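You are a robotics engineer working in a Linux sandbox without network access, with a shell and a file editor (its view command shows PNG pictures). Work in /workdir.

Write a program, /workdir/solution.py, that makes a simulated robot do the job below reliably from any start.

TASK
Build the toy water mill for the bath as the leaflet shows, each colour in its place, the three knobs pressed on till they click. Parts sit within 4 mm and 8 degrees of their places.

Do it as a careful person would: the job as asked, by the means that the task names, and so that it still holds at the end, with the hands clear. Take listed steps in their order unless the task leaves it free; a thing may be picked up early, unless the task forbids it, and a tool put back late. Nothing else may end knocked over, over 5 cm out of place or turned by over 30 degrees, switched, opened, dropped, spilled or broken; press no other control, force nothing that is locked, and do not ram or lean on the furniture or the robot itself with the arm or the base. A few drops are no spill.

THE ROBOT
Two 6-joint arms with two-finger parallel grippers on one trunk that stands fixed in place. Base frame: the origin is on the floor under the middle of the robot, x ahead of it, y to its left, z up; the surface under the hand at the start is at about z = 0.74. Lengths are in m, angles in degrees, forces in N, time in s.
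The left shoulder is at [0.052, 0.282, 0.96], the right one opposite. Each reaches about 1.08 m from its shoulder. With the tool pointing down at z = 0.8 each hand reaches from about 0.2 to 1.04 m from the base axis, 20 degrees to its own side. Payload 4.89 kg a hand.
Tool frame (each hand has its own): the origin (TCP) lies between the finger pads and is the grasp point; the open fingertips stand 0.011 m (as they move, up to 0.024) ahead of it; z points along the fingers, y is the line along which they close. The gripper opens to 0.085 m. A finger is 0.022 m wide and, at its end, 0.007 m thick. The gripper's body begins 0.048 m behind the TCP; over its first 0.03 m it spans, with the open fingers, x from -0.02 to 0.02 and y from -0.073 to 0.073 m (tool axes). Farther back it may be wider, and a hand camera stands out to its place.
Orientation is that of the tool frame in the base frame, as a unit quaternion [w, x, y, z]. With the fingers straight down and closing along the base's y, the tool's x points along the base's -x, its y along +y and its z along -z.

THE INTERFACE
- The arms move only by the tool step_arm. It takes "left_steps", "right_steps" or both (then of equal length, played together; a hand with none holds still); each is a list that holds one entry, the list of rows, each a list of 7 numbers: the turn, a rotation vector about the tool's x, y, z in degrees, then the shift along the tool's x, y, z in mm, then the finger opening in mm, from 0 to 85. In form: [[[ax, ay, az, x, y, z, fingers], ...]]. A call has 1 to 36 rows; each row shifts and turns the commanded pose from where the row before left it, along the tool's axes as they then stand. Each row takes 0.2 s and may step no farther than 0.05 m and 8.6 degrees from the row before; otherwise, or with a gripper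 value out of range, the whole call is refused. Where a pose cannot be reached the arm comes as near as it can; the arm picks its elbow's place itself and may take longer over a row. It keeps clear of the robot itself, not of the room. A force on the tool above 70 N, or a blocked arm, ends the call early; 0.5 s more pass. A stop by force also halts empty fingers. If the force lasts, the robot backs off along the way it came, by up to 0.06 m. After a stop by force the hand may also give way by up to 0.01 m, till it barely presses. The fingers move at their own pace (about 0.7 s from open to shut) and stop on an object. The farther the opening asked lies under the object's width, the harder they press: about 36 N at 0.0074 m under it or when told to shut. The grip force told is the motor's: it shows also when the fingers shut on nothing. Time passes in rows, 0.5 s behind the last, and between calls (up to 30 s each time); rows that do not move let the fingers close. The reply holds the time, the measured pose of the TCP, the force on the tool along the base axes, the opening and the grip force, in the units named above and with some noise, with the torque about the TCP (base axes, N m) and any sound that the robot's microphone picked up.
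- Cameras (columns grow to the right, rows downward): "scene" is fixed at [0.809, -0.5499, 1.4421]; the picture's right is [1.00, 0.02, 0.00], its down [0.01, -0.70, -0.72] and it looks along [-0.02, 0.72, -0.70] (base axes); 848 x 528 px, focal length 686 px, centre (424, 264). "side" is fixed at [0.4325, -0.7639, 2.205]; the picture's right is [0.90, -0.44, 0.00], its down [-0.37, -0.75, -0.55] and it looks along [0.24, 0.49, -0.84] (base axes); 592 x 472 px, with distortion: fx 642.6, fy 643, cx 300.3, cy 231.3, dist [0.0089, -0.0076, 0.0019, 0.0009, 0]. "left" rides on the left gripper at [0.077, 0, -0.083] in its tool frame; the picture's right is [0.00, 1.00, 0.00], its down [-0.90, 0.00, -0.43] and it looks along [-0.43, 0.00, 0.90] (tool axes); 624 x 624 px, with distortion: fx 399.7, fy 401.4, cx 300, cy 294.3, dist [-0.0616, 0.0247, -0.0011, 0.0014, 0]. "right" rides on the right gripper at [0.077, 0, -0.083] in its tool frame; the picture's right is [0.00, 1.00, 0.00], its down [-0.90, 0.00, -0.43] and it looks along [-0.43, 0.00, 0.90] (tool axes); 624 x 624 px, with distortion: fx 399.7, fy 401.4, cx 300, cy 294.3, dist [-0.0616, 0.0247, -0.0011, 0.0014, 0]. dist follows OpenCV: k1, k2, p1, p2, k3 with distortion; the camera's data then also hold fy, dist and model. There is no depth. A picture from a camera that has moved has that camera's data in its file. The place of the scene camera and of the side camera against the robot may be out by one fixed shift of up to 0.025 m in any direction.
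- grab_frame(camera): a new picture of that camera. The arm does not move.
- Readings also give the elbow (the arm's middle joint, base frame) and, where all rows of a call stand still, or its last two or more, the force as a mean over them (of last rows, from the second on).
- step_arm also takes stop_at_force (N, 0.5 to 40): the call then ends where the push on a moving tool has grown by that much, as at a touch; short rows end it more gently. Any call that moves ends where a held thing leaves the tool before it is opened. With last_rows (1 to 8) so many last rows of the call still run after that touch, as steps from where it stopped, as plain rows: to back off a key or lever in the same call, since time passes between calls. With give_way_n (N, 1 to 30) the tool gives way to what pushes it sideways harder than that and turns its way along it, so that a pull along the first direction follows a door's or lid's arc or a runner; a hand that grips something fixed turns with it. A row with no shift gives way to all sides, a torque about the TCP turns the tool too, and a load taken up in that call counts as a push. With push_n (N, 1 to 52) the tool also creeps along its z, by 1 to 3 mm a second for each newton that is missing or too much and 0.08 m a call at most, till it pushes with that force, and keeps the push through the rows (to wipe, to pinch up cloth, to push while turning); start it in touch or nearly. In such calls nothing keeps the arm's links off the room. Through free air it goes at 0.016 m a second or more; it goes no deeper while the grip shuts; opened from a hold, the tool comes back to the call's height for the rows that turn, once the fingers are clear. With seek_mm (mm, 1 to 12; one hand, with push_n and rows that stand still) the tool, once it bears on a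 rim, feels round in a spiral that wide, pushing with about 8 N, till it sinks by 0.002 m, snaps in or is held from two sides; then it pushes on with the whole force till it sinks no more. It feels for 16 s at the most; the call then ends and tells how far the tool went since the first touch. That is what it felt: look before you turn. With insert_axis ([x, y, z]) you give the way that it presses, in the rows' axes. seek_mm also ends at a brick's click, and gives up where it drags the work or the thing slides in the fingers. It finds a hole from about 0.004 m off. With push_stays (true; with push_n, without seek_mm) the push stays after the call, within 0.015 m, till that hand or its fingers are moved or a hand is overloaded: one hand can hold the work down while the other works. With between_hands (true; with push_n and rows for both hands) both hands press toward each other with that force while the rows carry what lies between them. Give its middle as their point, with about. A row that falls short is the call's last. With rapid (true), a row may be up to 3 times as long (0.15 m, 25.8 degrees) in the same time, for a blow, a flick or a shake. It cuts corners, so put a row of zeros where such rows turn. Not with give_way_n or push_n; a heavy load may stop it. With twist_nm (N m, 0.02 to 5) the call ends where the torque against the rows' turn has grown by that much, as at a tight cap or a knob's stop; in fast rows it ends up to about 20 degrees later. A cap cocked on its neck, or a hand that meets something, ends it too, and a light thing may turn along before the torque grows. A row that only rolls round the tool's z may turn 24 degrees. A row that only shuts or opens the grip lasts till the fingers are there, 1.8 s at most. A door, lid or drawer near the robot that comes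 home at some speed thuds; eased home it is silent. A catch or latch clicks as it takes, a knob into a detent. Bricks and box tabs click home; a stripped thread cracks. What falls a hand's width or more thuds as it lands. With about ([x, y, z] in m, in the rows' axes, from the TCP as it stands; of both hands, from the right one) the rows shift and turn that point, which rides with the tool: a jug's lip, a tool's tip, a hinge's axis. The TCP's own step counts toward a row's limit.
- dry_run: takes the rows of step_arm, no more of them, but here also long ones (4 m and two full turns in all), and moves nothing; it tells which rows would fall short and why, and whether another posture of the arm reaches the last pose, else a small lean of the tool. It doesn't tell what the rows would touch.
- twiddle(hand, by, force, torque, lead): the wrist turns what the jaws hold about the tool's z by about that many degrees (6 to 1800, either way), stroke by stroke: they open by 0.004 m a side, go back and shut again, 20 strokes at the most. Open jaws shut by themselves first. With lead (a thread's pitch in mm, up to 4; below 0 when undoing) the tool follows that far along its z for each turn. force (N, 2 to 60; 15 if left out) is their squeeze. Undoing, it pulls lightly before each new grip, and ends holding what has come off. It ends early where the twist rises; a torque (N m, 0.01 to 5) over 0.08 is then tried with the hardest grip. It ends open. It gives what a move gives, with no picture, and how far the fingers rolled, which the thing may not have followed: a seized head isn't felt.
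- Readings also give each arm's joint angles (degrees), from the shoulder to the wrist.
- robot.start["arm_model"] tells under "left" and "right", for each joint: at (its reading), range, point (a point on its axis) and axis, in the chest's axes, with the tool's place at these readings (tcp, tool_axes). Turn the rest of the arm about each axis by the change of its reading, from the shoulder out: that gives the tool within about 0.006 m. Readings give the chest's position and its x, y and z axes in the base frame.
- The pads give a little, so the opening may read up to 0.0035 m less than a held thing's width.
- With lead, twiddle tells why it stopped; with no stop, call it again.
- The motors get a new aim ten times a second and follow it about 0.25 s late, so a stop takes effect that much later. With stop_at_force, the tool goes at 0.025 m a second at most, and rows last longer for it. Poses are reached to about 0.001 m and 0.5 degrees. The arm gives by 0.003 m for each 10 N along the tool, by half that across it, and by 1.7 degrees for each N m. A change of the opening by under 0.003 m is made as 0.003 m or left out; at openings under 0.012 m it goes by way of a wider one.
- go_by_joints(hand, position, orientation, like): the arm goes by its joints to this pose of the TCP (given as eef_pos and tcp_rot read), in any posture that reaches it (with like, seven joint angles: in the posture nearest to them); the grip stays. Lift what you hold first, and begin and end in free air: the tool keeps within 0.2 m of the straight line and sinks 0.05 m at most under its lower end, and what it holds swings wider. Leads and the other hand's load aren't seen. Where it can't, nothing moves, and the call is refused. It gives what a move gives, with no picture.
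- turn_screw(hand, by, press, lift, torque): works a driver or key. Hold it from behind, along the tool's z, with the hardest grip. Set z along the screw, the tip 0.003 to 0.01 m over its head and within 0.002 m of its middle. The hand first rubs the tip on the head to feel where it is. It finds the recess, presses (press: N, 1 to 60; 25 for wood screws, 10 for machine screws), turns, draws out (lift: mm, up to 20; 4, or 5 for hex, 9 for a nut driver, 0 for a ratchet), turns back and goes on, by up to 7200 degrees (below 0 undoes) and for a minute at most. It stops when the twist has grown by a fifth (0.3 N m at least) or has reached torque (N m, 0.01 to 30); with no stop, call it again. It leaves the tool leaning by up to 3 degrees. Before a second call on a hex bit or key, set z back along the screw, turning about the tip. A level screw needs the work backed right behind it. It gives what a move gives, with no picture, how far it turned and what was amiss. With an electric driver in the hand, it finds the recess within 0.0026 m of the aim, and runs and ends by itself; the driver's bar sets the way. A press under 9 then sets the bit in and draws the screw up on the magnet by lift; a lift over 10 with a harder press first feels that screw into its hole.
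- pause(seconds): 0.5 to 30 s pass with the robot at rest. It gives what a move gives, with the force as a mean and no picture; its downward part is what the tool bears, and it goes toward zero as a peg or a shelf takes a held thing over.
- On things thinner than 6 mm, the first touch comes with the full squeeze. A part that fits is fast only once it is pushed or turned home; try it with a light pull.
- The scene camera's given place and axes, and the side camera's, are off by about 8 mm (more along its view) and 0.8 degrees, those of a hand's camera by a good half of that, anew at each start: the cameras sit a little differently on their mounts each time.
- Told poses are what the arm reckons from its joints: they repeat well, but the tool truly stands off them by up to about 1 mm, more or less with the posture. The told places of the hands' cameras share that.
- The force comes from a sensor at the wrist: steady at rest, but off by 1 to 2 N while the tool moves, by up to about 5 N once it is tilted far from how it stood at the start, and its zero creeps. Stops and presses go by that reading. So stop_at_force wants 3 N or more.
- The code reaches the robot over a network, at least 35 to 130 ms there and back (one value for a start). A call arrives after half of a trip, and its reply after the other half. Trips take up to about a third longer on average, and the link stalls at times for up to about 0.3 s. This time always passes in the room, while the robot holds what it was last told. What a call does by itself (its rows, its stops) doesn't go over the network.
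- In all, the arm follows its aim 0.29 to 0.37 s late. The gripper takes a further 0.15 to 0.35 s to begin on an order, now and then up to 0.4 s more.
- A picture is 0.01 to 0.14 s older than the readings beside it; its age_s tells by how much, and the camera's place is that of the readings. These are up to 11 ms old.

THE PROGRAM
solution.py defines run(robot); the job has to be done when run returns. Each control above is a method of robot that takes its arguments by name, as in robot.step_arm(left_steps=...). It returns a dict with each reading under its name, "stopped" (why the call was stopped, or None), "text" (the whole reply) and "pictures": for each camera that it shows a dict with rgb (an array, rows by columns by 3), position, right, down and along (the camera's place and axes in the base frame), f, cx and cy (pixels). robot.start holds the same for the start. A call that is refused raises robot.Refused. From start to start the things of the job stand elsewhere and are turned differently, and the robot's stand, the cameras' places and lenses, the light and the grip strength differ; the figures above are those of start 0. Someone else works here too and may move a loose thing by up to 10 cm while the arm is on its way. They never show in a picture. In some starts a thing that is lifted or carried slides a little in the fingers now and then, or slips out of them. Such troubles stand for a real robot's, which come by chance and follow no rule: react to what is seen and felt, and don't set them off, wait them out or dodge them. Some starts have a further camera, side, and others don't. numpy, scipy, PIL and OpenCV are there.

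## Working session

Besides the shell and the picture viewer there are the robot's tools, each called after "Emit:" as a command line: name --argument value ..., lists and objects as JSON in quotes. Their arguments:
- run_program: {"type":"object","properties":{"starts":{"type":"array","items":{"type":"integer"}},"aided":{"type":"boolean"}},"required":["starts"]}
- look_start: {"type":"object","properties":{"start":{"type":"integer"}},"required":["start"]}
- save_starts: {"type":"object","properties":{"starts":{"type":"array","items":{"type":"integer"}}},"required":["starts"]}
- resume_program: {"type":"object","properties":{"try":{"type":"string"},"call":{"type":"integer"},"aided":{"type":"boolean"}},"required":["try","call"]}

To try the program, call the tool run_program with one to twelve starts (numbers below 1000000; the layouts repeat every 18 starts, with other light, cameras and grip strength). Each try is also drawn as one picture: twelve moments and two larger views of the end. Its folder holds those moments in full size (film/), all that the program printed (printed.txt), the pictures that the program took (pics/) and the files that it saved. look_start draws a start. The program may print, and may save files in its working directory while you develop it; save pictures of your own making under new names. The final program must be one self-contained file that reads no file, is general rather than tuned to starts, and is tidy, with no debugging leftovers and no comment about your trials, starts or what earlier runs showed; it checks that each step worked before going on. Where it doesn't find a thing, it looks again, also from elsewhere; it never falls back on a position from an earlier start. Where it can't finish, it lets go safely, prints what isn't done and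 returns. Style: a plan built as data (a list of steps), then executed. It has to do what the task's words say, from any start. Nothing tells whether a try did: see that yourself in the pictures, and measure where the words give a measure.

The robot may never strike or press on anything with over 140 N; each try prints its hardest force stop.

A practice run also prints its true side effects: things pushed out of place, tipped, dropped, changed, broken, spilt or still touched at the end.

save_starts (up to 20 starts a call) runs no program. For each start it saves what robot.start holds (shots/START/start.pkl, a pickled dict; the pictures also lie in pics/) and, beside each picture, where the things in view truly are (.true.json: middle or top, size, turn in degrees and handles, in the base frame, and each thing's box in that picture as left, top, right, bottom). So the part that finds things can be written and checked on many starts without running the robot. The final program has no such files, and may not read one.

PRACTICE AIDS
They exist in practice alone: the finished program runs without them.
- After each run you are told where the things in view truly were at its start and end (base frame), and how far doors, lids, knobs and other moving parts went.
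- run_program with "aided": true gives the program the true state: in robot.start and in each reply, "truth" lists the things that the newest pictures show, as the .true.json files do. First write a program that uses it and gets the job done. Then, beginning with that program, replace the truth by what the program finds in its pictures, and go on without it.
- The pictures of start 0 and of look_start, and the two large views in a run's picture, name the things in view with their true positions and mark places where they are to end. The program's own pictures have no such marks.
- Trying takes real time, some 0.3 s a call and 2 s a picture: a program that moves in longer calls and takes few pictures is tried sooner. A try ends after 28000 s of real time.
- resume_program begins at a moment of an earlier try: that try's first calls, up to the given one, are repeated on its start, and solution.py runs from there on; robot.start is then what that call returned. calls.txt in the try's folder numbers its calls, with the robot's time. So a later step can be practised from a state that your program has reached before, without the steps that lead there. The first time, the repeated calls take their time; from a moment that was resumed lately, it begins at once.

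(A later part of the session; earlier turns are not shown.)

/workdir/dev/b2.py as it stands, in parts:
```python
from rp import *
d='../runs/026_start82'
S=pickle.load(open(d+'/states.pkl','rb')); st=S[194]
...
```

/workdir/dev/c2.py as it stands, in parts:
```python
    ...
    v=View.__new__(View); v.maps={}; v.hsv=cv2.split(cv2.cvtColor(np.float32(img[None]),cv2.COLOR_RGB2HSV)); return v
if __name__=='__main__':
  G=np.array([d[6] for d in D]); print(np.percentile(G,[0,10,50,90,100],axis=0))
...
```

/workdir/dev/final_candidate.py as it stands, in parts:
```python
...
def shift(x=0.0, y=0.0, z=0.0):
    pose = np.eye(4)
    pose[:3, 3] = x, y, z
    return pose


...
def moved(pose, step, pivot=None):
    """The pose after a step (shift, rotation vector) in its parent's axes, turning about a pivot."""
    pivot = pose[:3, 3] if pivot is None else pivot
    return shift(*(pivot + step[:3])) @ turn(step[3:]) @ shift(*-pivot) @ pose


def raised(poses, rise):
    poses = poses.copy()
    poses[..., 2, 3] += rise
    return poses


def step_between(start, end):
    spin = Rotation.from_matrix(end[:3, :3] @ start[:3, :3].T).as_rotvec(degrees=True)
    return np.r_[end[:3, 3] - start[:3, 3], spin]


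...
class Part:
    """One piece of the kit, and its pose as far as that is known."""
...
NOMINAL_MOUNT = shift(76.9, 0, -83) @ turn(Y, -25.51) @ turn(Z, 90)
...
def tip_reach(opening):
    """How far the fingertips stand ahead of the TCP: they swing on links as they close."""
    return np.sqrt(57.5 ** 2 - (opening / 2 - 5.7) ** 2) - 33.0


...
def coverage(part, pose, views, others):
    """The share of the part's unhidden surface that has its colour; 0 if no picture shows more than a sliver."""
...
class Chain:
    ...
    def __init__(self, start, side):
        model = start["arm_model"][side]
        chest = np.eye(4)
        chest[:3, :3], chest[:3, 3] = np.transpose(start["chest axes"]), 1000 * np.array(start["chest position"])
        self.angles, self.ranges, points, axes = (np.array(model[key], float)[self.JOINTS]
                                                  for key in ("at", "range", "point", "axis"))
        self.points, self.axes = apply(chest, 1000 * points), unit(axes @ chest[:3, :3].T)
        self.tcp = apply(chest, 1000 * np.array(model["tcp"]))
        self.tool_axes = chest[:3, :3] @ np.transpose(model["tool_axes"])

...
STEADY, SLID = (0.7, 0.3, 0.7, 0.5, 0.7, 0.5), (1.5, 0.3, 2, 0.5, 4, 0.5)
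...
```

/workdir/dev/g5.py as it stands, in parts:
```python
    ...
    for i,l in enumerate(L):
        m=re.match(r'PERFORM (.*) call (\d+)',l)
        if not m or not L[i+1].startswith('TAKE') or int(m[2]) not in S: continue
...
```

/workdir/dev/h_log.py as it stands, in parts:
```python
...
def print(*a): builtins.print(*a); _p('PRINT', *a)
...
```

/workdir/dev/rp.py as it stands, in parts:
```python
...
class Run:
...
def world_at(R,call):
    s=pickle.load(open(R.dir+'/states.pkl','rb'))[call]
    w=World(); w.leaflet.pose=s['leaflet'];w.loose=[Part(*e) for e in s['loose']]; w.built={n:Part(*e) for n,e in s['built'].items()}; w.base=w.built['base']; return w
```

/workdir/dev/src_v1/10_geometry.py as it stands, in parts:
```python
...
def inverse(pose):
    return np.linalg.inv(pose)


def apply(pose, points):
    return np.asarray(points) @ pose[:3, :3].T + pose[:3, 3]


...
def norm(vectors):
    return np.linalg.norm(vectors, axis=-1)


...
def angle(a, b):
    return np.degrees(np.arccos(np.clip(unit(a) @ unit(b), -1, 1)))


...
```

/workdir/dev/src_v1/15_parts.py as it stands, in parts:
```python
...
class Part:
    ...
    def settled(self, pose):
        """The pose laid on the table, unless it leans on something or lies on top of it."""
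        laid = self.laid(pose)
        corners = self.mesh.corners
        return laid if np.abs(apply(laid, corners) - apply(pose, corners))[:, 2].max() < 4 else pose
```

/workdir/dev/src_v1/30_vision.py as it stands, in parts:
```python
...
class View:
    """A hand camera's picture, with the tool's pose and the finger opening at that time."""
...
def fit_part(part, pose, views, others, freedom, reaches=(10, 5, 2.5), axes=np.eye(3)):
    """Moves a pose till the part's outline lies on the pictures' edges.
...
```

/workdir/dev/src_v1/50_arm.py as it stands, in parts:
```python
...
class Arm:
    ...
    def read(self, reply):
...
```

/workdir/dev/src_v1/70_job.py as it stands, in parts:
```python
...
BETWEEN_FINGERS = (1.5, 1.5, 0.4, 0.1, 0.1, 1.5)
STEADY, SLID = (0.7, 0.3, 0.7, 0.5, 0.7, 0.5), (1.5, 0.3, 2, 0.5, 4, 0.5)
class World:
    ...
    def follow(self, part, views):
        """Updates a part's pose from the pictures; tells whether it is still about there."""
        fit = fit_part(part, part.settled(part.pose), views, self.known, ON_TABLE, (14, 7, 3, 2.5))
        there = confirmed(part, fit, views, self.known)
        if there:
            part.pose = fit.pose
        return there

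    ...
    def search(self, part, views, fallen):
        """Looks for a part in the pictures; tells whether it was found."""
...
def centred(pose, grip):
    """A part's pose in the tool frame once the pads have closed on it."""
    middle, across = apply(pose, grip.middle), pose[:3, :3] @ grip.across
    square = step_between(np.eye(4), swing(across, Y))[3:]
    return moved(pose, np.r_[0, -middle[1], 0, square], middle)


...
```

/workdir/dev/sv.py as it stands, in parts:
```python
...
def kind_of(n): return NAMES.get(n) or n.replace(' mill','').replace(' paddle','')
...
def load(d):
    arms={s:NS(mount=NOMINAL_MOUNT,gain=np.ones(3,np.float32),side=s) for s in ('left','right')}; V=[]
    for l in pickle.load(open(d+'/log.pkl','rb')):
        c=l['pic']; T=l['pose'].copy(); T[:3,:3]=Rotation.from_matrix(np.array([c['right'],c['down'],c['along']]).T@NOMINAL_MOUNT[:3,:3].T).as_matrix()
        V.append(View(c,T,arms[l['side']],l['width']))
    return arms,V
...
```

```bash
cd /workdir; python3 - <<'E'
import glob,re
for f in sorted(glob.glob('runs/*/out.txt')):
    L=open(f).read().split('\n')
    for i,l in enumerate(L):
        m=re.match(r'PRINT Trouble: the (.*) slipped',l)
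        if m:
            prev=[x for x in L[max(0,i-3):i] if x.startswith('  #')][-1:]
            nxt=[x for x in L[i:i+200] if x.startswith('    find '+m[1])]
            pos=re.search(r'array\((\[.*?\])',nxt[0])[1] if nxt and 'array' in nxt[0] else None
            print(f[5:-8],m[1],'|',prev[0][:60] if prev else '','->',pos)
E
```

```text
013_start0 orange pillar |   #75 t187 l n1  [851.7 297.9 929.8] F [0.34, 0.57, 0.07] w  -> [843.1, 381.1, 750.7]
013_start0 white knob |   #326 t758 l n1  [846.4 245.  978.2] F [0.01, -0.79, -0.23] -> [851.8, 245.5, 930.6]
013_start0 large funnel |   #393 t901 l n1  [852.4 195.1 964.4] F [-0.23, -0.77, 0.58] -> [848.6, 194.4, 935.8]
013_start14 red wheel |   #31 t81 l n1  [872.4 207.6 806.9] F [0.44, 1.16, 0.37] w 5 -> [873.1, 204.9, 787.5]
013_start14 yellow wheel |   #64 t163 l n1  [845.5 137.6 888.1] F [-0.22, 0.44, 0.81] w -> [769.4,  76.3, 765.2]
013_start14 yellow wheel |   #129 t346 l n1  [834.8  96.4 901.5] F [-0.24, 0.21, 0.04]  -> [780.9, 121.7, 765.9]
013_start14 yellow wheel |   #202 t582 r n1  [756.5 -14.5 902.4] F [0.68, -0.03, 0.31]  -> [ 981.2, -165.2,  765.9]
013_start16 short bridge |   #274 t625 l n1  [893.3 207.2 972. ] F [-0.2, -0.04, 0.52]  -> [894.3, 205.8, 913.1]
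013_start16 large funnel |   #354 t788 l n1  [816.  290.9 947.3] F [0.62, 0.39, -0.2] w -> [824.1, 419.5, 762. ]
013_start17 red wheel |   #55 t145 l n1  [862.  208.2 831.2] F [0.08, 0.23, 0.13] w  -> [861. , 207.8, 788.4]
013_start17 orange pillar |   #117 t302 l n9  [870.3 329.  929.2] F [-0.58, -0.49, 0.04] -> [917.1, 397.1, 750.8]
013_start3 red wheel |   #26 t74 l n1  [892.4 190.3 890.4] F [0.01, 1.06, -0.35] w  -> [885.3, 327.1, 766.2]
013_start3 yellow wheel |   #97 t290 l n1  [890.4  84.5 816.6] F [0.31, -0.31, 0.24] w -> [891.5,  83.7, 787.1]
013_start3 orange pillar |   #161 t458 l n1  [846.6 404.1 892.2] F [-0.31, 0.69, 0.0] w -> [815.7, 389.7, 750.5]
013_start3 orange pillar |   #208 t590 r n1  [859.4   2.3 933.8] F [0.0, -0.61, 0.0] w  -> [896. , -16. , 750.4]
013_start7 pink wheel |   #151 t374 l n1  [914.6 206.3 909.9] F [-0.33, 0.02, 0.2] w -> [914.7, 206.7, 870.9]
013_start7 green pillar |   #290 t707 l n1  [915.8 159.9 975.3] F [-0.2, -1.12, 0.05]  -> [918.5, 156.4, 882.3]
013_start7 sieve |   #401 t955 l n1  [ 909.8  203.  1008.6] F [-0.61, -0.2, 0.1 -> [870.1,  71.2, 744.7]
014_start17 long bridge |   #125 t314 l n1  [859.4 198.9 905. ] F [0.22, 0.02, -0.24]  -> [860.3, 158.7, 853. ]
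014_start17 pink wheel |   #156 t405 l n1  [ 900.  -120.1  833.4] F [-0.41, -1.0, -1. -> [1000.9,  -62.1,  766.1]
014_start17 pink wheel |   #244 t664 r n1  [760.   97.2 822.3] F [0.15, -0.85, 0.22]  -> None
014_start3 pink wheel |   #172 t438 r n1  [ 922.3 -106.4  874.9] F [-0.08, -0.71, 0. -> [983.4, -33.7, 762.9]
014_start3 white knob |   #465 t1275 l n1  [893.1 235.7 964.8] F [0.16, -0.08, -0.03 -> [896. , 236.2, 928.8]
014_start3 white knob |   #507 t1377 l n1  [818.5 137.  936.8] F [0.4, -0.18, -0.29] -> [802.8, 194.8, 750.4]
014_start3 white knob |   #607 t1610 l n1  [864.9 149.2 975.6] F [0.95, -0.35, 0.04] -> [864. , 135.7, 762.9]
014_start5 purple pillar |   #137 t317 l n1  [936.3 166.7 927.4] F [-0.01, 0.69, 0.83]  -> [948.8, 204.5, 809.4]
014_start5 pink wheel |   #199 t472 r n1  [869.8 -90.  858.3] F [0.2, 0.65, -0.22] w -> [ 938.2, -112.8,  766. ]
014_start5 pink wheel |   #271 t663 l n1  [764.3  53.6 816.3] F [-0.19, -0.11, 0.29] -> [760. ,  47.4, 764.8]
014_start5 spinner |   #323 t791 l n1  [918.3  46.9 891.6] F [0.22, -0.27, 1.45]  -> [923. ,  48.2, 842.2]
014_start5 large funnel |   #489 t1158 l n1  [900.3 196.1 982.4] F [-0.58, -0.41, 0.93 -> [817.9, 104.9, 760.7]
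014_start8 yellow wheel |   #41 t112 l n1  [727.5 285.3 836. ] F [-1.32, 1.54, 0.33] w -> [752.1, 300.8, 765.1]
014_start8 short bridge |   #273 t664 l n1  [781.5  56.1 805.2] F [0.02, 0.42, 1.43] w -> [758.8,  23.5, 743.5]
014_start8 large funnel |   #380 t914 l n1  [735.5   2.2 793.1] F [1.17, 0.12, 0.2] w  -> [811.8,  32.8, 761.5]
014_start8 large funnel |   #449 t1115 l n1  [637.5   8.1 793.6] F [-1.77, 1.64, 0.41] -> [638.3,   8. , 757.9]
014_start8 sieve |   #497 t1244 l n1  [833.3 284.6 976.5] F [-1.28, 1.69, -0.15 -> [831.2, 392.5, 752.8]
014_start9 buoy |   #56 t144 l n1  [841.2  44.8 823.7] F [-0.5, 0.14, -0.34] w -> [779.5,  44.4, 754.2]
014_start9 buoy |   #131 t347 r n1  [850.8  46.2 802.6] F [0.08, 0.46, 0.84] w -> [852.5,  47.2, 777.9]
014_start9 spinner |   #246 t613 l n1  [781.5 -34.  804.2] F [-0.52, 0.99, -0.73] -> [781.8, -31. , 747.1]
014_start9 small funnel |   #293 t729 l n1  [ 797.3 -106.1  817.6] F [-0.34, 0.4, -0.7 -> [ 792.4, -158.5,  757.4]
014_start9 red knob |   #341 t854 l n1  [893.   39.2 910.5] F [-0.31, 0.73, -0.86] -> [896.8,  36.1, 862.3]
015_start19 yellow wheel |   #50 t148 l n4  [883.2 111.  830.4] F [0.15, 0.16, 0.43] w  -> [884.9, 110.5, 787.4]
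015_start24 sieve |   #341 t756 l n22  [748.5 367.5 802.1] F [0.2, -0.4, 0.1] w  -> [713. , 422.6, 752.8]
016_start22 short bridge |   #258 t594 l n1  [764.3  19.9 833.7] F [-0.47, 0.43, -1.04] -> [754.4,   5.7, 743.8]
016_start22 white knob |   #306 t711 l n1  [858.6 234.1 975. ] F [-0.6, 0.79, -1.56]  -> [828.6, 191.7, 764. ]
016_start22 white knob |   #337 t796 l n1  [818.2 191.8 966.9] F [-0.6, -0.33, -2.48] -> [836. , 197.7, 763.9]
016_start22 sieve |   #450 t1062 l n1  [826.3 252.4 999.3] F [-0.63, 1.07, -1.28 -> [785.6, 300.9, 752.9]
016_start22 sieve |   #482 t1150 l n1  [ 869.9  192.2 1009.3] F [-0.66, 1.54, -2 -> [1139. ,   82.1,  751.4]
016_start25 long bridge |   #181 t442 l n1  [915.5 194.  905.7] F [-0.7, -0.66, 0.23]  -> [748.6, 105. , 765.5]
016_start25 white knob |   #385 t958 l n1  [908.9 254.1 961.2] F [-0.21, -0.16, 0.84] -> [908.9, 253.7, 933. ]
016_start25 white knob |   #426 t1058 l n1  [818.  126.2 879.2] F [-0.22, -0.16, -0.3 -> [799.4,  37.7, 751.8]
016_start25 white knob |   #457 t1147 l n1  [798.1  37.6 789.6] F [0.01, -0.13, -0.83 -> [843.4,  60.4, 756.1]
016_start25 sieve |   #776 t2110 l n1  [ 899.   218.8 1011.7] F [0.04, -0.45, 0. -> [1090.3,  329.5,  772.8]
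016_start25 sieve |   #833 t2271 l n1  [ 911.4  204.7 1002. ] F [0.25, -0.43, 0. -> None
016_start28 pink wheel |   #216 t519 l n21  [880.3 -63.  855.3] F [0.1, -0.5, -0.9] w -> [ 912.9, -133.9,  765.5]
016_start28 red knob |   #307 t748 l n1  [859.5  55.9 912.9] F [-0.11, 0.5, -0.68]  -> [860.5,  53.6, 864.3]
016_start28 short bridge |   #379 t924 l n1  [841.2 163.  971.8] F [0.1, 0.15, 0.08] w  -> [704.9,  73.6, 754.8]
016_start28 white knob |   #554 t1508 l n1  [793.7 136.4 949.4] F [-0.05, -0.07, -0.9 -> [765.1, 105.8, 750.2]
016_start28 white knob |   #590 t1600 l n1  [861.1 155.  960.6] F [-0.03, -0.07, 1.41 -> [864.7, 153.5, 930. ]
016_start28 sieve |   #650 t1736 l n1  [864.9 203.4 994.8] F [-0.06, -0.25, -0.0 -> [865.5, 201.5, 963.4]
016_start31 red knob |   #210 t479 l n1  [885.5  37.1 894.7] F [1.26, 0.57, -0.26]  -> [888.6,  32.5, 862.5]
016_start31 white knob |   #347 t805 l n1  [799.8 116.4 901. ] F [1.96, -0.5, -0.55]  -> [786.1, 113.4, 750.5]
016_start33 long bridge |   #118 t292 l n1  [874.5 192.7 906. ] F [-0.61, -0.18, -0.19 -> [735.9, 149.5, 766.4]
016_start33 white knob |   #255 t686 l n1  [731.4 250.5 788.7] F [-0.57, -0.96, 0.01] -> [733.8, 248.5, 749.8]
017_start42 long bridge |   #116 t280 l n13  [822.  189.7 906.2] F [0.1, -0.2, 0.3] w  -> [786.2, 170.6, 743.7]
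017_start42 short bridge |   #451 t1422 l n21  [749.8  56.5 826.3] F [-0.2, -0.7, -0.4] -> [735. ,  33.2, 743.9]
017_start42 large funnel |   #624 t1845 l n17  [801.  347.5 893.9] F [-0.6, -0.5, 0.0]  -> [821.7, 396.1, 760.3]
019_start44 red knob |   #249 t594 l n15  [873.3 112.3 913.3] F [-0.3, 0.7, -1.0] w -> [758.5,  81.9, 750.9]
019_start44 sieve |   #446 t1028 l n23  [793.2 341.2 856.2] F [0.4, 0.3, -1.1] w -> [785.4, 365.6, 753.1]
019_start46 green pillar |   #202 t480 l n20  [837.8   2.5 941.1] F [0.4, -0.3, -0.5] w -> [839.5, -18.1, 786.1]
019_start47 yellow wheel |   #41 t110 l n4 6 [879.7 104.5 839. ] F [0.11, 0.41, 0.95] w -> [879.7, 105. , 787.5]
019_start47 short bridge |   #275 t663 l n23  [821.2 125.5 941.1] F [0.4, 0.2, -0.2] w  -> [769.8, 138.9, 744. ]
019_start49 short bridge |   #334 t772 l n24  [731.2 -32.8 786.9] F [0.5, 0.0, 0.5] w 4 -> [702.6, -71. , 744.5]
019_start55 pink wheel |   #158 t390 r n22  [660.3  99.4 791.5] F [-0.92, -0.4, 0.35] -> [662.7,  90.3, 765.5]
020_start56 white knob |   #273 t698 l n14  [843.6 231.6 977.5] F [-0.9, -0.3, -0.5]  -> [802.1, 300.2, 750.6]
020_start56 white knob |   #517 t1510 r n13  [692.4  79.2 797.9] F [1.0, -0.3, -0.1]  -> [759.2, -10.7, 749.6]
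021_start23 red knob |   #224 t544 l n1  [768.6 269.1 790.3] F [0.85, -0.52, 0.75]  -> [777.1, 255.5, 750.1]
021_start23 red knob |   #256 t626 l n1  [772.4 254.8 790.4] F [0.4, -0.15, 0.49] w -> [791.2, 200.3, 749.6]
021_start23 white knob |   #381 t904 l n1  [814.8 159.8 891.1] F [0.21, -0.14, 0.42]  -> [821.6,  82.7, 750.5]
021_start26 red knob |   #177 t430 l n1  [769.7 224.6 792.6] F [0.38, 0.41, 0.08] w -> [775.1, 225.3, 750.4]
021_start26 white knob |   #323 t762 l n1  [776.9 111.7 788.5] F [0.01, -0.75, -0.13] -> [826.1, 173.9, 752.6]
021_start26 white knob |   #368 t888 l n1  [909.8 151.8 975.9] F [-0.52, -0.71, -0.74 -> [909.8, 151.4, 930.8]
021_start27 red knob |   #175 t400 l n1  [748.6 160.8 789.8] F [1.12, 0.16, -0.82]  -> [748.8, 101.5, 750.7]
021_start30 white knob |   #281 t653 l n1  [802.9 210.7 879.1] F [-0.43, 0.63, -1.15] -> [833.2,  46.7, 750.9]
021_start30 white knob |   #358 t912 r n1  [731.4 -22.8 791.5] F [0.65, -0.64, -1.43] -> [650.7,  27.3, 751. ]
021_start32 large funnel |   #326 t726 l n1  [851.1 233.5 999.9] F [-0.94, 0.15, 0.01]  -> None
```

```bash
cd /workdir; grep -n "^def \|^class " src/30_vision.py src/40_search.py src/10_geometry.py; sed -n '/^def outline/,/^def calibrate_mount/p' src/30_vision.py | head -190; sed -n '/^def coverage/,/^def /p' src/*.py | head -30; sed -n '/^def moved/,/^def /p' src/10_geometry.py
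```

```text
src/30_vision.py:17:def ramp(values, low, high):
src/30_vision.py:21:def sample(image, pixels):
src/30_vision.py:26:def warmth(shades):
src/30_vision.py:32:class View:
src/30_vision.py:149:def outline(part, pose, view, others):
src/30_vision.py:177:def measure_edges(view, colour, reach, points, out, backdrops=()):
src/30_vision.py:187:def robust_step(rows, so_far, freedom, reach):
src/30_vision.py:203:class Fit:
src/30_vision.py:215:def fit_part(part, pose, views, others, freedom, reaches=(10, 5, 2.5), axes=np.eye(3)):
src/30_vision.py:236:def coverage(part, pose, views, others):
src/30_vision.py:253:def confirmed(part, fit, views, others):
src/40_search.py:14:def balance_colours(arm, views):
src/40_search.py:31:def fit_mount(arm, views, guess):
src/40_search.py:49:def calibrate_mount(arm, views):
src/40_search.py:55:def occupancy(part, views, others, heights):
src/40_search.py:72:def probes(mesh):
src/40_search.py:81:def table_guesses(volume, inside, shell, poses):
src/40_search.py:101:def lying_guesses(part, views, others, rest):
src/40_search.py:116:def free_guesses(part, views, others):
src/40_search.py:147:def is_possible(part, pose, others):
src/40_search.py:157:def find(part, views, others, fallen=False, hints=()):
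src/40_search.py:185:def find_leaflet(leaflet, base, views):
src/40_search.py:197:def turned_round(part, pose):
src/40_search.py:201:def buoy_peg_relief(views, pose):
src/40_search.py:212:def shows_hole(knob, pose, views):
src/40_search.py:222:def knob_pose(knob, views, others):
src/40_search.py:232:def mismatch(shape, pose, other):
src/10_geometry.py:27:def shift(x=0.0, y=0.0, z=0.0):
src/10_geometry.py:33:def turn(axis, degrees=1.0):
src/10_geometry.py:39:def inverse(pose):
src/10_geometry.py:43:def apply(pose, points):
src/10_geometry.py:47:def apply_each(poses, points):
src/10_geometry.py:51:def moved(pose, step, pivot=None):
src/10_geometry.py:57:def raised(poses, rise):
src/10_geometry.py:63:def step_between(start, end):
src/10_geometry.py:68:def norm(vectors):
src/10_geometry.py:72:def unit(vectors):
src/10_geometry.py:76:def angle(a, b):
src/10_geometry.py:80:def swing(start, end):
src/10_geometry.py:86:def heading(vector):
src/10_geometry.py:90:def wrapped(degrees, period=360):
src/10_geometry.py:94:def circle(radius, sides, centre=(0, 0), first=0.0, sweep=360.0):
src/10_geometry.py:99:def skin(rings):
src/10_geometry.py:107:def level(ring, z):
src/10_geometry.py:111:def lathe(profile, sides=20):
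src/10_geometry.py:116:def prism(outline, low, high, holes=()):
src/10_geometry.py:129:def box(low, high):
src/10_geometry.py:134:class Mesh:
def outline(part, pose, view, others):
    """Points of the part's visible outline, the directions that lead out of it, and the colours behind them."""
    mesh, eye = part.mesh, view.camera[:3, 3]
    points, along, first, second = mesh.edges
    to_eye = apply(inverse(pose), eye) - points
    facing_first, facing_second = (np.sum(normal * to_eye, 1) > 0 for normal in (first, second))
    keep = np.flatnonzero((facing_first != facing_second) & (norm(np.cross(along, unit(to_eye))) > 0.3))
    pixels = view.project(apply(pose, points[keep]))
    keep = keep[view.shows(pixels, 8)]
    out = unit(np.cross(along[keep], to_eye[keep]))
    out *= np.sign(np.sum(out * (first[keep] + second[keep]), 1))[:, None]
    out *= norm(to_eye[keep])[:, None] / view.focus[0]
    probes = apply(pose, points[keep] + np.multiply.outer([-2.2, 0.4, 3.0], out))
    rays, depth = unit(probes - eye).reshape(-1, 3), norm(to_eye[keep])
    own, face = (result.reshape(3, -1) for result in mesh.cast(pose, eye, rays))
    front = np.where(facing_first[keep, None], first[keep], second[keep])
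    clean = np.isfinite(own[0]) & np.isinf(own[1:]).all(0) & mesh.coloured[face[0]]
    clean &= np.sum(mesh.normals[face[0]] * front, 1) > 0.35
    others, rays = view.around(part, others), rays[np.tile(clean, 3)]
    bodies = view.hand + [(other.mesh, other.pose) for other in others]
    met = np.array([body.cast(place, eye, rays)[0] for body, place in bodies]).reshape(len(bodies), 3, -1)
    behind = np.array([None] * len(view.hand) + [other.colour for other in others])[met.argmin(0)]
    free = (met.min((0, 1)) > depth[clean]) & (behind != part.colour).all(0)
    points, out = apply(pose, points[keep[clean][free]]), out[clean][free] @ pose[:3, :3].T
    _, spread = np.unique(np.round(view.project(points) / 3), axis=0, return_index=True)
    return points[spread], out[spread], behind[-1, free][spread]


def measure_edges(view, colour, reach, points, out, backdrops=()):
    """For points on edges: pixels moved outward per mm of shift, the gap to the picture's edge, its clearness."""
    if not len(points):
        return np.zeros((0, 3)), np.zeros(0), np.zeros(0)
    pixels = view.project(points)
    rate = np.stack([view.project(points + 0.05 * axis) - pixels for axis in (X, Y, Z)], -1) / 0.05
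    normals = unit(np.einsum("nij,nj->ni", rate, out))
    return np.einsum("ni,nij->nj", normals, rate), *view.find_edges(pixels, normals, colour, backdrops, reach)


def robust_step(rows, so_far, freedom, reach):
    """Solves rows of (six slopes, gap, weight), discounting strays and allowing for blur that swells outlines.

    Gives the step, the gaps that are left, and the step's uncertainty.
    """
    slopes, gaps, trust = np.c_[rows[:, :6], np.ones(len(rows))], rows[:, 6], rows[:, 7]
    trust = trust / max(2, trust.sum() / 30)
    prior, change = np.diag(np.r_[freedom, 0.5] ** -2.0), np.zeros(7)
    for scale in np.geomspace(reach, max(0.6, reach / 6), 8):
        weights = 4 * trust / (1 + ((gaps - slopes @ change) / scale) ** 2) ** 2
        information = slopes.T * weights @ slopes + prior
        change = np.linalg.solve(information, slopes.T * weights @ gaps - prior @ np.r_[so_far, 0])
    return change[:6], gaps - slopes @ change, np.sqrt(np.diag(np.linalg.inv(information)))[:6]


@dataclass
class Fit:
    """A fitted pose, how many outline points should show, how many do, and the pose's uncertainty."""
    pose: np.ndarray
    expected: int
    count: int
    spread: np.ndarray

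    @property
    def support(self):
        return self.count / max(self.expected, 1)


def fit_part(part, pose, views, others, freedom, reaches=(10, 5, 2.5), axes=np.eye(3)):
    """Moves a pose till the part's outline lies on the pictures' edges.

    freedom holds the expected errors of the given pose: three shifts and three turns about the part's middle.
    """
    start, pivot, step = pose, apply(pose, part.mesh.middle), np.zeros(6)
    for reach in reaches:
        rows = []
        for view in views:
            points, out, backdrops = outline(part, pose, view, others)
            pull, gaps, clearness = measure_edges(view, part.colour, reach, points, out, backdrops)
            twist = np.radians(np.cross(points - apply(pose, part.mesh.middle), pull))
            rows.append(np.c_[pull @ axes, twist @ axes, gaps, clearness])
        rows = np.vstack(rows)
        change, residues, spread = robust_step(rows, step, freedom, reach)
        step = step + change
        pose = moved(start, np.r_[axes @ step[:3], axes @ step[3:]], pivot)
    count = int(np.sum((rows[:, 7] > 0.2) & (np.abs(residues) < 1.5)))
    return Fit(pose, len(rows), count, spread)


def coverage(part, pose, views, others):
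    """The share of the part's unhidden surface that has its colour; 0 if no picture shows more than a sliver."""
    points, coloured = part.mesh.surface(max(3, round(part.mesh.radius / 9)))
    points, shares = apply(pose, points[coloured]), []
    for view in views:
        eye, pixels = view.camera[:3, 3], view.project(points)
        inside = view.shows(pixels, 2)
        rays, depth = unit(points[inside] - eye), norm(points[inside] - eye)
        bodies = view.hand + [(other.mesh, other.pose) for other in view.around(part, others)]
        free = part.mesh.cast(pose, eye, rays)[0] > depth - 0.5
        for mesh, place in bodies:
            free[free] = mesh.cast(place, eye, rays[free])[0] > depth[free] + 0.5
        if free.sum() > 0.06 * len(points):
            shares.append(sample(view.colour(part.colour), pixels[inside][free][None])[0])
    return np.concatenate(shares).mean() if shares else 0.0


def confirmed(part, fit, views, others):
    """Whether the pictures bear a fit out, by its outline and by its colour."""
    return fit.support > 0.4 and fit.count >= 15 and fit.support * coverage(part, fit.pose, views, others) > 0.3
def coverage(part, pose, views, others):
    """The share of the part's unhidden surface that has its colour; 0 if no picture shows more than a sliver."""
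    points, coloured = part.mesh.surface(max(3, round(part.mesh.radius / 9)))
    points, shares = apply(pose, points[coloured]), []
    for view in views:
        eye, pixels = view.camera[:3, 3], view.project(points)
        inside = view.shows(pixels, 2)
        rays, depth = unit(points[inside] - eye), norm(points[inside] - eye)
        bodies = view.hand + [(other.mesh, other.pose) for other in view.around(part, others)]
        free = part.mesh.cast(pose, eye, rays)[0] > depth - 0.5
        for mesh, place in bodies:
            free[free] = mesh.cast(place, eye, rays[free])[0] > depth[free] + 0.5
        if free.sum() > 0.06 * len(points):
            shares.append(sample(view.colour(part.colour), pixels[inside][free][None])[0])
    return np.concatenate(shares).mean() if shares else 0.0


def confirmed(part, fit, views, others):
def moved(pose, step, pivot=None):
    """The pose after a step (shift, rotation vector) in its parent's axes, turning about a pivot."""
    pivot = pose[:3, 3] if pivot is None else pivot
    return shift(*(pivot + step[:3])) @ turn(step[3:]) @ shift(*-pivot) @ pose


def raised(poses, rise):
```

```bash
cd /workdir; sed -n '/^PERFORM left green/,/^PERFORM middle green/p' runs/026_start82/out.txt | cut -c1-170; ls runs/*/states.pkl | wc -l; cat dev/lib.py
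```

```text
PERFORM left green pillar call 194 real 473
TAKE green pillar left cost 1.8 w 22 bite 16 15/31>15/73 real 475
  #195 t447 l n9  [859.9  56.  915.2] F [-0.13, 0.37, 0.06] w 0.0  g-p [-0.3  0.6  0.5]
  #196 t450 l n11  [837.4 -19.7 882.4] F [0.11, 0.36, 0.39] w 34.0  g-p [-0.3  0.7  1. ]
  #197 LOOK left pic 63
    fit green pillar v1 100/101 cov 0.96 at [838.9 -17.4 786.4] d [-0.03  0.54 -0.13 -0.03 -0.06  5.1 ] true-est [ 0.06  0.4  -0.37] tilt 0 yaw -112.0
  #198 t454 l n5 6 [837.5 -18.1 807.6] F [-0.15, 0.21, 0.53] w 34.0  g-p [-0.3 -0.5  0.4]
  #199 LOOK left pic 64
    fit green pillar v1 126/131 cov 0.81 at [839.2 -17.1 786.1] d [ 0.28  0.32 -0.41 -0.04 -0.07  0.65] true-est [-0.22  0.08 -0.09] tilt 0 yaw -112.0
  #200 t456 l n1  [837.5 -18.1 807.8] F [-0.22, 0.2, 0.7] w 22.1 
INSERT  real 486
  #201 t459 l n9  [837.6 -18.3 830.4] F [-0.16, 0.44, 0.13] w 22.1  g-p [-0.4 -0.3 -0.3]
  #202 t463 l n19  [866.8 253.6 980.4] F [-0.27, -0.06, 0.63] w 22.1  g-p [-0.5  0.1 -0.4]
  #203 LOOK left pic 65
    held green pillar 84/92 d [ 0.06  0.19 -0.37  0.4  -0.2   0.06] true-est [-0.43  0.22  0.47] tilt 0 yaw -74.0
    fit base v1 92/95 cov 0.75 at [863.9 155.7 768. ] d [-0.33 -0.02 -0.   -0.    0.   -0.03] true-est [0.11 0.26 0.  ] tilt 0 yaw -91.0
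    fit base v1 92/94 cov 0.79 at [863.9 155.8 768. ] d [ 0.    0.01  0.   -0.    0.    0.01] true-est [ 0.11  0.25 -0.  ] tilt 0 yaw -91.0
    fit red wheel v1 0/0 cov 0.00 at [864.9 205.5 788.4] d [0. 0. 0. 0. 0. 0.] true-est [ 0.1   0.46 -0.37] tilt 9 yaw -91.0
    fit yellow wheel v1 0/0 cov 0.00 at [862.  105.2 788.7] d [0. 0. 0. 0. 0. 0.] true-est [-0.    0.78 -0.71] tilt 4 yaw -91.0
    fit buoy v1 0/0 cov 0.00 at [817.1  69.  777.9] d [0. 0. 0. 0. 0. 0.] true-est [-0.06  0.02  0.11] tilt 0 yaw -80.0
    fit orange pillar v1 13/14 cov 0.82 at [866.5 255.7 803.4] d [-0.13  0.27  0.01 -0.   -0.    0.  ] true-est [ 0.51  0.26 -0.43] tilt 0 yaw -104.0
    fit orange pillar v1 0/0 cov 0.00 at [863.2 156.4 803.1] d [0. 0. 0. 0. 0. 0.] true-est [ 0.83  0.58 -0.1 ] tilt 0 yaw -163.0
    fit purple pillar v1 0/0 cov 0.00 at [860.9  55.9 808. ] d [0. 0. 0. 0. 0. 0.] true-est [1.11 1.08 0.02] tilt 0 yaw -122.0
    fit long bridge v1 63/70 cov 0.71 at [863.7 156.3 853. ] d [ 0.03  0.6  -0.03 -0.02 -0.02  0.26] true-est [0.25 0.66 0.04] tilt 0 yaw -92.0
    fit pink wheel v1 55/57 cov 0.86 at [864.4 207.1 870. ] d [-0.41  0.7  -0.04  0.02  0.01  0.36] true-est [ 0.6  -0.08  0.01] tilt 9 yaw -91.0
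    fit spinner v1 0/0 cov 0.00 at [860.6  56.4 843.7] d [0. 0. 0. 0. 0. 0.] true-est [ 0.38  0.62 -0.67] tilt 0 yaw 179.0
    fit small funnel v1 0/0 cov 0.00 at [861.6 106.6 846.2] d [0. 0. 0. 0. 0. 0.] true-est [ 0.38  0.41 -0.17] tilt 0 yaw -114.0
    fit red knob v1 0/0 cov 0.00 at [860.9  56.1 860.4] d [0. 0. 0. 0. 0. 0.] 
    fit orange pillar v1 13/14 cov 0.82 at [866.5 255.8 803.4] d [-0.1   0.28  0.   -0.02 -0.01  0.  ] true-est [ 0.48  0.25 -0.42] tilt 0 yaw -104.0
  #204 t467 l n5 6 [866.4 253.6 931.3] F [-0.3, -0.17, 0.78] w 22.1  g-p [-0.5  0.3 -0.5]
  #205 LOOK left pic 66
    held green pillar 82/92 d [ 0.03  0.04 -0.08  0.08 -0.05  0.11] true-est [-0.04 -0.62  0.68] tilt 0 yaw -74.0
    fit base v1 91/91 cov 0.87 at [863.8 155.9 768. ] d [-0.07  0.19 -0.03 -0.    0.    0.03] true-est [0.18 0.07 0.03] tilt 0 yaw -91.0
    fit base v1 91/91 cov 0.84 at [863.8 156.  767.9] d [ 0.01  0.03 -0.03 -0.    0.    0.  ] true-est [0.17 0.04 0.05] tilt 0 yaw -91.0
    fit red wheel v1 0/0 cov 0.00 at [864.8 205.7 788.3] d [0. 0. 0. 0. 0. 0.] true-est [ 0.19  0.27 -0.35] tilt 9 yaw -91.0
    fit yellow wheel v1 0/0 cov 0.00 at [862.  105.4 788.7] d [0. 0. 0. 0. 0. 0.] true-est [ 0.03  0.59 -0.69] tilt 4 yaw -91.0
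    fit buoy v1 0/0 cov 0.00 at [817.   69.1 777.9] d [0. 0. 0. 0. 0. 0.] true-est [-0.04 -0.14  0.14] tilt 0 yaw -80.0
    fit orange pillar v1 3/5 cov 0.00 at [866.6 255.9 803.4] d [ 0.17 -0.05  0.    0.    0.   -0.  ] true-est [ 0.43  0.11 -0.39] tilt 0 yaw -104.0
    fit orange pillar v1 0/0 cov 0.00 at [863.1 156.6 803.1] d [0. 0. 0. 0. 0. 0.] true-est [ 0.9   0.4  -0.08] tilt 0 yaw -163.0
    fit purple pillar v1 0/0 cov 0.00 at [860.9  56.1 808. ] d [0. 0. 0. 0. 0. 0.] true-est [1.12 0.89 0.05] tilt 0 yaw -122.0
    fit long bridge v1 43/49 cov 0.64 at [863.7 156.4 852.8] d [ 0.09  0.46 -0.12 -0.05 -0.05  0.22] true-est [0.26 0.61 0.16] tilt 0 yaw -92.0
    fit pink wheel v1 42/44 cov 0.84 at [864.4 207.2 870. ] d [-0.33  0.62 -0.04  0.    0.    0.47] true-est [ 0.62 -0.19  0.04] tilt 9 yaw -91.0
    fit spinner v1 0/0 cov 0.00 at [860.6  56.6 843.6] d [0. 0. 0. 0. 0. 0.] true-est [ 0.39  0.43 -0.65] tilt 0 yaw 179.0
    fit small funnel v1 0/0 cov 0.00 at [861.6 106.8 846.1] d [0. 0. 0. 0. 0. 0.] true-est [ 0.42  0.22 -0.14] tilt 0 yaw -114.0
    fit red knob v1 0/0 cov 0.00 at [860.9  56.3 860.4] d [0. 0. 0. 0. 0. 0.] 
    fit orange pillar v2 16/19 cov 0.82 at [866.5 255.8 803.4] d [ 0.15 -0.12 -0.    0.01  0.01  0.  ] true-est [ 0.46  0.17 -0.39] tilt 0 yaw -104.0
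  #206 t469 l n4  [866.4 253.6 925.5] F [0.16, 0.01, 0.69] w 22.1  g-p [-0.5  0.4 -0.6]
  #207 t473 l n17 5 [865.7 254.3 904. ] F [0.19, -0.13, 2.45] w 22.1  g-p [ 0.2 -0.3 -1.5]
RELEASE  real 508
  #208 t474 l n1  [865.5 254.  903.6] F [0.16, -0.08, 1.39] w 29.5 
  #209 t477 l n9  [865.9 253.8 975.3] F [-0.43, -0.04, 0.69] w 29.3  g-p [ 0.   0.2 -0.9]
  #210 LOOK left pic 67
    fit base v1 96/98 cov 0.91 at [864.  155.7 768. ] d [ 0.13 -0.23 -0.   -0.   -0.    0.01] true-est [0.04 0.3  0.  ] tilt 0 yaw -91.0
    fit base v1 96/99 cov 0.88 at [864.  155.7 768. ] d [-0.01 -0.02  0.   -0.   -0.   -0.01] true-est [0.05 0.31 0.  ] tilt 0 yaw -91.0
    fit red wheel v1 0/0 cov 0.00 at [864.9 205.5 788.4] d [0. 0. 0. 0. 0. 0.] true-est [ 0.07  0.49 -0.37] tilt 9 yaw -91.0
    fit yellow wheel v1 0/0 cov 0.00 at [862.1 105.2 788.7] d [0. 0. 0. 0. 0. 0.] true-est [-0.1   0.82 -0.71] tilt 4 yaw -91.0
    fit buoy v1 0/0 cov 0.00 at [817.2  68.9 777.9] d [0. 0. 0. 0. 0. 0.] true-est [-0.18  0.09  0.11] tilt 0 yaw -80.0
    fit orange pillar v1 0/0 cov 0.00 at [866.7 255.6 803.4] d [0. 0. 0. 0. 0. 0.] true-est [-0.67  0.4  -0.41] tilt 0 yaw -104.0
    fit orange pillar v1 0/0 cov 0.00 at [863.2 156.4 803.1] d [0. 0. 0. 0. 0. 0.] true-est [ 0.77  0.62 -0.1 ] tilt 0 yaw -163.0
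    fit purple pillar v1 0/0 cov 0.00 at [861.   55.9 808. ] d [0. 0. 0. 0. 0. 0.] true-est [0.98 1.12 0.02] tilt 0 yaw -122.0
    fit long bridge v1 50/54 cov 0.61 at [863.8 156.1 853. ] d [-0.01  0.44 -0.03 -0.02 -0.04  0.29] true-est [0.24 0.86 0.05] tilt 0 yaw -92.0
    fit pink wheel v1 56/58 cov 0.86 at [864.4 206.9 870. ] d [-0.41  0.58 -0.06  0.01  0.01  0.32] true-est [0.58 0.07 0.04] tilt 9 yaw -91.0
    fit spinner v1 0/0 cov 0.00 at [860.7  56.3 843.7] d [0. 0. 0. 0. 0. 0.] true-est [ 0.25  0.65 -0.68] tilt 0 yaw 179.0
    fit small funnel v1 0/0 cov 0.00 at [861.7 106.6 846.2] d [0. 0. 0. 0. 0. 0.] true-est [ 0.29  0.45 -0.17] tilt 0 yaw -114.0
    fit red knob v1 0/0 cov 0.00 at [861.   56.1 860.4] d [0. 0. 0. 0. 0. 0.] 
    fit green pillar v1 81/82 cov 0.83 at [866.6 255.7 882. ] d [ 0.09 -0.39 -0.02 -0.01 -0.    0.01] true-est [-0.6   0.25  0.97] tilt 0 yaw -74.0
    check left green pillar True v1 80/81 cov 0.75 off [-0.19 -0.36 -0.12] true-est [-0.39  0.68  0.63] tilt 0 yaw -74.0
PERFORM middle green pillar call 210 real 512
79
import glob, os
_D=os.path.dirname(os.path.abspath(__file__))
for _f in sorted(glob.glob(_D+'/../src/*.py')): exec(compile(open(_f).read(),_f,'exec'),globals())
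np.set_printoptions(precision=2,suppress=True,linewidth=200)
```

```bash
cd /workdir/dev; mkdir -p held; cat > hd0.py <<'E'
# dataset of looks at held parts
from rp import *
import re,glob
def build(d):
    name=d.split('/')[-1]; S=pickle.load(open(d+'/states.pkl','rb')); R=Run(name); L=open(d+'/out.txt').read().split('\n'); out=[]
    st=None; hold=None
    for i,l in enumerate(L):
        m=re.match(r'PERFORM (.*) call (\d+)',l)
        if m:
            st=S.get(int(m[2])); hold=None; kind=None
            if st:
                w=world_at(R,int(m[2]))
                for a,c in zip(R.arms.values(),st['arms']): a.mount,a.gain,a.table_warmth=c[:3]
            continue
        if not st: continue
        m=re.match(r'TAKE (.*) (left|right) cost \S+ w (\d+)',l)
        if m:
            if kind is not None: st=None; continue
            kind,width,n=m[1],int(m[3]),0; continue
        if l.startswith(('RELEASE','PRINT','SURVEY')): st=None; continue
        m=re.match(r'  #\d+ LOOK \w+ pic (\d+)',l)
        if not m or kind is None or int(m[1])>=len(R.V): continue
        k=int(m[1]); v=R.V[k]; n+=1
        if n==1:
            part=min([p for p in w.loose if p.kind==kind and p.pose is not None],key=lambda p:norm((p.middle-v.tool[:3,3])[:2]))
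            if not w.follow(part,[v]): st=None
        elif n==2:
            f=fit_part(part,part.settled(part.pose),[v],w.known,BETWEEN_FINGERS); part.pose=None; rel=inverse(v.tool)@f.pose
            tw,g=min(((t,g) for t in part.shape.twins for g in part.shape.grips if abs(g.width-width)<.6),key=lambda e:norm(apply(rel@e[0],e[1].middle))+angle((rel@e[0])[:3,:3]@e[1].across,Y))
            hold=centred(rel@tw,g)
        elif re.match(r'    (held|SLID)',L[i+1]):
            tr=[t for t in R.T[k] or [] if kind_of(t['name'])==kind]; mid=apply(v.tool@hold,part.mesh.middle)
            tr=min(tr,key=lambda t:norm(np.array(t['centre'])*1000-mid)) if tr else None
            out.append(dict(run=name,pic=k,n=n-2,kind=kind,picture=R.log[R.at[k]-1][2]['pictures'][v.arm.side],tool=v.tool,width=R.width[k],cal=(v.arm.mount,v.arm.gain,v.arm.table_warmth),hold=hold,grip=(g.middle,g.across,g.width),others=[(p.kind,p.pose) for p in w.known],truth=tr,line=L[i+1]))
    pickle.dump(out,open('held/%s.pkl'%name,'wb')); return len(out)
_init=Run.__init__
def init(s,name):
    s.width=[]; V=View.__init__
    def vi(self,p,t,a,w): s.width.append(w); V(self,p,t,a,w)
    View.__init__=vi; _init(s,name); View.__init__=V
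Run.__init__=init
ds=[f[:-11] for f in sorted(glob.glob('../runs/*/states.pkl')) if f[8:11]>='013']
for d in ds[int(sys.argv[1])::2]:
    try: print(d,build(d),flush=True)
    except Exception as e: print(d,'ERR',repr(e),flush=True)
E
sed -n 32,75p ../src/30_vision.py; export OMP_NUM_THREADS=1 OPENBLAS_NUM_THREADS=1; (timeout 560 python3 hd0.py 0 > /tmp/h0.txt 2>&1 &  timeout 560 python3 hd0.py 1 > /tmp/h1.txt 2>&1; wait); cat /tmp/h0.txt /tmp/h1.txt | sed 's/..\/runs\///' | tr '\n' ';'; du -sh held
```

```text
class View:
    """A hand camera's picture, with the tool's pose and the finger opening at that time."""

    def __init__(self, picture, tool, arm, opening):
        self.rgb, self.tool, self.arm, self.opening = picture["rgb"], tool, arm, opening
        self.focus = np.array([picture["f"], picture.get("fy", picture["f"])])
        self.centre = np.array([picture["cx"], picture["cy"]])
        self.distortion = np.array(picture.get("dist", np.zeros(5)))
        self.lens = np.array([[self.focus[0], 0, self.centre[0]], [0, self.focus[1], self.centre[1]], [0, 0, 1]])
        self.carried, self.maps = None, {}

    @property
    def camera(self):
        return self.tool @ self.arm.mount

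    def rays(self):
        """The directions of a coarse grid of pixels, row by row."""
        rows, columns = np.mgrid[1.5:self.rgb.shape[0]:4, 1.5:self.rgb.shape[1]:4]
        flat = cv2.undistortPoints(np.c_[columns.ravel(), rows.ravel()][:, None], self.lens, self.distortion)
        return unit(np.c_[flat[:, 0], np.ones(len(flat))]) @ self.camera[:3, :3].T

    def cover(self, bodies):
        """The pixels that the (mesh, pose) pairs fill, with a small margin."""
        rays, (height, width) = self.rays(), self.rgb.shape[:2]
        met = np.zeros(len(rays), np.uint8)
        for mesh, pose in bodies:
            met |= np.isfinite(mesh.cast(pose, self.camera[:3, 3], rays)[0])
        coarse = met.reshape(-1, (width + 2) // 4)
        return cv2.dilate(cv2.resize(coarse, (width, height), interpolation=cv2.INTER_NEAREST), np.ones((7, 7))) > 0

    @property
    def hand(self):
        return [(mesh, self.tool) for mesh in hand_meshes(round(self.opening))]

    def around(self, part, parts):
        """The other parts in this picture, with the one that the hand carried."""
        return [other for other in [*parts, self.carried] if other not in (part, None)]

    def project(self, points):
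        """Pixels of points; those far outside the lens's field land far outside the picture."""
        local = apply(inverse(self.camera), points)
        flat = local[..., :2] / np.maximum(local[..., 2:], 1e-3)
        flat = np.clip(flat, -1.5, 1.5)
        x, y = flat[..., 0], flat[..., 1]
013_start0 ERR TypeError('only length-1 arrays can be converted to Python scalars');013_start16 ERR TypeError('only length-1 arrays can be converted to Python scalars');013_start3 ERR TypeError('only length-1 arrays can be converted to Python scalars');014_start14 ERR TypeError('only length-1 arrays can be converted to Python scalars');014_start3 ERR TypeError('only length-1 arrays can be converted to Python scalars');014_start8 ERR TypeError('only length-1 arrays can be converted to Python scalars');015_start18 ERR TypeError('only length-1 arrays can be converted to Python scalars');015_start21 ERR TypeError('only length-1 arrays can be converted to Python scalars');015_start29 ERR TypeError('only length-1 arrays can be converted to Python scalars');016_start20 ERR TypeError('only length-1 arrays can be converted to Python scalars');016_start25 ERR TypeError('only length-1 arrays can be converted to Python scalars');016_start31 ERR TypeError('only length-1 arrays can be converted to Python scalars');017_start20 36;017_start37 35;017_start40 35;017_start42 40;019_start44 39;019_start46 36;019_start48 35;019_start50 36;019_start52 35;019_start54 35;020_start56 37;020_start60 36;021_start23 33;021_start27 35;021_start32 32;024_start77 35;026_start82 36;013_start14 2;013_start17 5;013_start7 ERR TypeError('only length-1 arrays can be converted to Python scalars');014_start17 ERR TypeError('only length-1 arrays can be converted to Python scalars');014_start5 ERR TypeError('only length-1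 arrays can be converted to Python scalars');014_start9 ERR TypeError('only length-1 arrays can be converted to Python scalars');015_start19 ERR TypeError('only length-1 arrays can be converted to Python scalars');015_start24 ERR TypeError('only length-1 arrays can be converted to Python scalars');015_start34 ERR TypeError('only length-1 arrays can be converted to Python scalars');016_start22 ERR TypeError('only length-1 arrays can be converted to Python scalars');016_start28 ERR TypeError('only length-1 arrays can be converted to Python scalars');016_start33 ERR TypeError('only length-1 arrays can be converted to Python scalars');017_start36 30;017_start39 35;017_start41 35;017_start43 36;019_start45 38;019_start47 33;019_start49 43;019_start51 35;019_start53 36;019_start55 36;020_start59 35;020_start64 36;021_start26 36;021_start30 35;024_start76 35;026_start81 36;597M	held
```

```bash
cd /workdir/dev; cmp ../solution.py final_candidate.py && echo clean; cat > hd1.py <<'E'
from rp import *
import glob
def mk(e):
    arm=NS(mount=e['cal'][0],gain=e['cal'][1],table_warmth=e['cal'][2]); p=dict(e['picture'])
    if p['rgb'].ndim<3: p['rgb']=cv2.imdecode(p['rgb'],1)
    v=View(p,e['tool'],arm,e['width']); v.carried=Part(e['kind'],v.tool@e['hold']); return v,v.carried,[Part(*o) for o in e['others']]
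def askew():
    S=pickle.load(open('../runs/026_start82/states.pkl','rb')); e0=[e for e in pickle.load(open('held/026_start82.pkl','rb')) if e['kind']=='green pillar'][0]; o=[]
    for n in (238,243):
        j=json.load(open('../runs/025_start82/pics/%d_left.json'%n)); j['rgb']=cv2.imread('../runs/025_start82/pics/%d_left.png'%n)[...,::-1].copy()
        C=shift(*1000*np.array(j['position'])); C[:3,:3]=Rotation.from_matrix(np.transpose([j['right'],j['down'],j['along']])).as_matrix()
        o.append({**e0,'picture':j,'tool':C@inverse(NOMINAL_MOUNT),'run':'askew','pic':n,'truth':None})
    return o
DROPS=(0,3,6,9,13,18,24); TURNS=[(d,a) for d in (6,20) for a in (-45,-30,-15,15,30,45)]
def scores(e):
    v,part,others=mk(e); t=time.time()
    def refit(drop,a,freedom):
        pose=moved(raised(part.pose,-drop),np.r_[0,0,0,a*v.tool[:3,1]],apply(v.tool,(0,0,tip_reach(v.opening)-4)))
        f=fit_part(part,pose,[v],others,freedom,(7,3.5,2.5),v.tool[:3,:3]); d=step_between(inverse(v.tool)@part.pose,inverse(v.tool)@f.pose)
        return f.count,f.expected,apply(f.pose,part.mesh.middle),d[4],f.pose
    r=dict(steady=refit(0,0,STEADY),drops=[refit(d,0,SLID) for d in DROPS],turns=[refit(d,a,(3,.3,3,.5,8,.5)) for d,a in TURNS],mid=part.middle,t=time.time()-t)
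    r['cov']=coverage(part,part.pose,[v],others)
    return {**{k:e[k] for k in ('run','pic','n','kind','truth','line')},**r}
if __name__=='__main__':
    if sys.argv[1]=='a':
        for e in askew():
            r=scores(e); print(r['steady'][:2],r['cov'],r['t']); print([x[:2] for x in r['drops']])
            for c,x in zip(TURNS,r['turns']): print(c,x[:2],x[2],round(x[3]))
    else:
        for f in sorted(glob.glob('held/0*.pkl'))[int(sys.argv[1])::2]:
            pickle.dump([scores(e) for e in pickle.load(open(f,'rb'))],open(f.replace('held/','held/s'),'wb'))
E
export OMP_NUM_THREADS=1 OPENBLAS_NUM_THREADS=1; python3 hd1.py a
```

```text
clean
(20, 92) 0.61828005 0.2938566207885742
[(23, 92), (23, 97), (26, 101), (27, 104), (32, 105), (45, 110), (55, 119)]
(6, -45) (10, 40) [868.69 259.59 934.99] -47
(6, -30) (23, 84) [866.1  255.44 928.81] -21
(6, -15) (40, 107) [864.08 251.2  931.32] -11
(6, 15) (42, 94) [866.77 255.7  938.61] 36
(6, 30) (49, 101) [864.58 252.21 934.61] 37
(6, 45) (54, 103) [863.47 250.45 932.95] 40
(20, -45) (4, 34) [873.89 266.84 926.37] -46
(20, -30) (22, 74) [869.76 261.76 914.27] -18
(20, -15) (48, 120) [866.65 256.77 910.07] 7
(20, 15) (93, 105) [860.42 245.04 920.32] 37
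(20, 30) (71, 112) [862.53 248.71 927.22] 39
(20, 45) (90, 118) [859.49 243.86 923.96] 37
(13, 102) 0.61191165 0.2710537910461426
[(17, 93), (24, 98), (29, 105), (29, 103), (31, 106), (43, 113), (43, 113)]
(6, -45) (9, 40) [841.14 -16.46 837.27] -47
(6, -30) (28, 86) [835.33 -20.76 832.1 ] -21
(6, -15) (33, 108) [834.1  -21.88 833.01] 2
(6, 15) (48, 98) [834.67 -21.49 836.86] 43
(6, 30) (45, 97) [835.66 -20.74 838.63] 44
(6, 45) (47, 99) [834.54 -21.53 838.  ] 44
(20, -45) (7, 34) [850.08 -10.34 824.72] -49
(20, -30) (22, 85) [840.92 -16.32 819.86] -24
(20, -15) (14, 99) [838.18 -18.56 816.07] -17
(20, 15) (99, 117) [826.17 -27.78 824.55] 45
(20, 30) (65, 106) [830.3  -24.62 832.52] 45
(20, 45) (96, 116) [825.32 -28.33 825.53] 45
```

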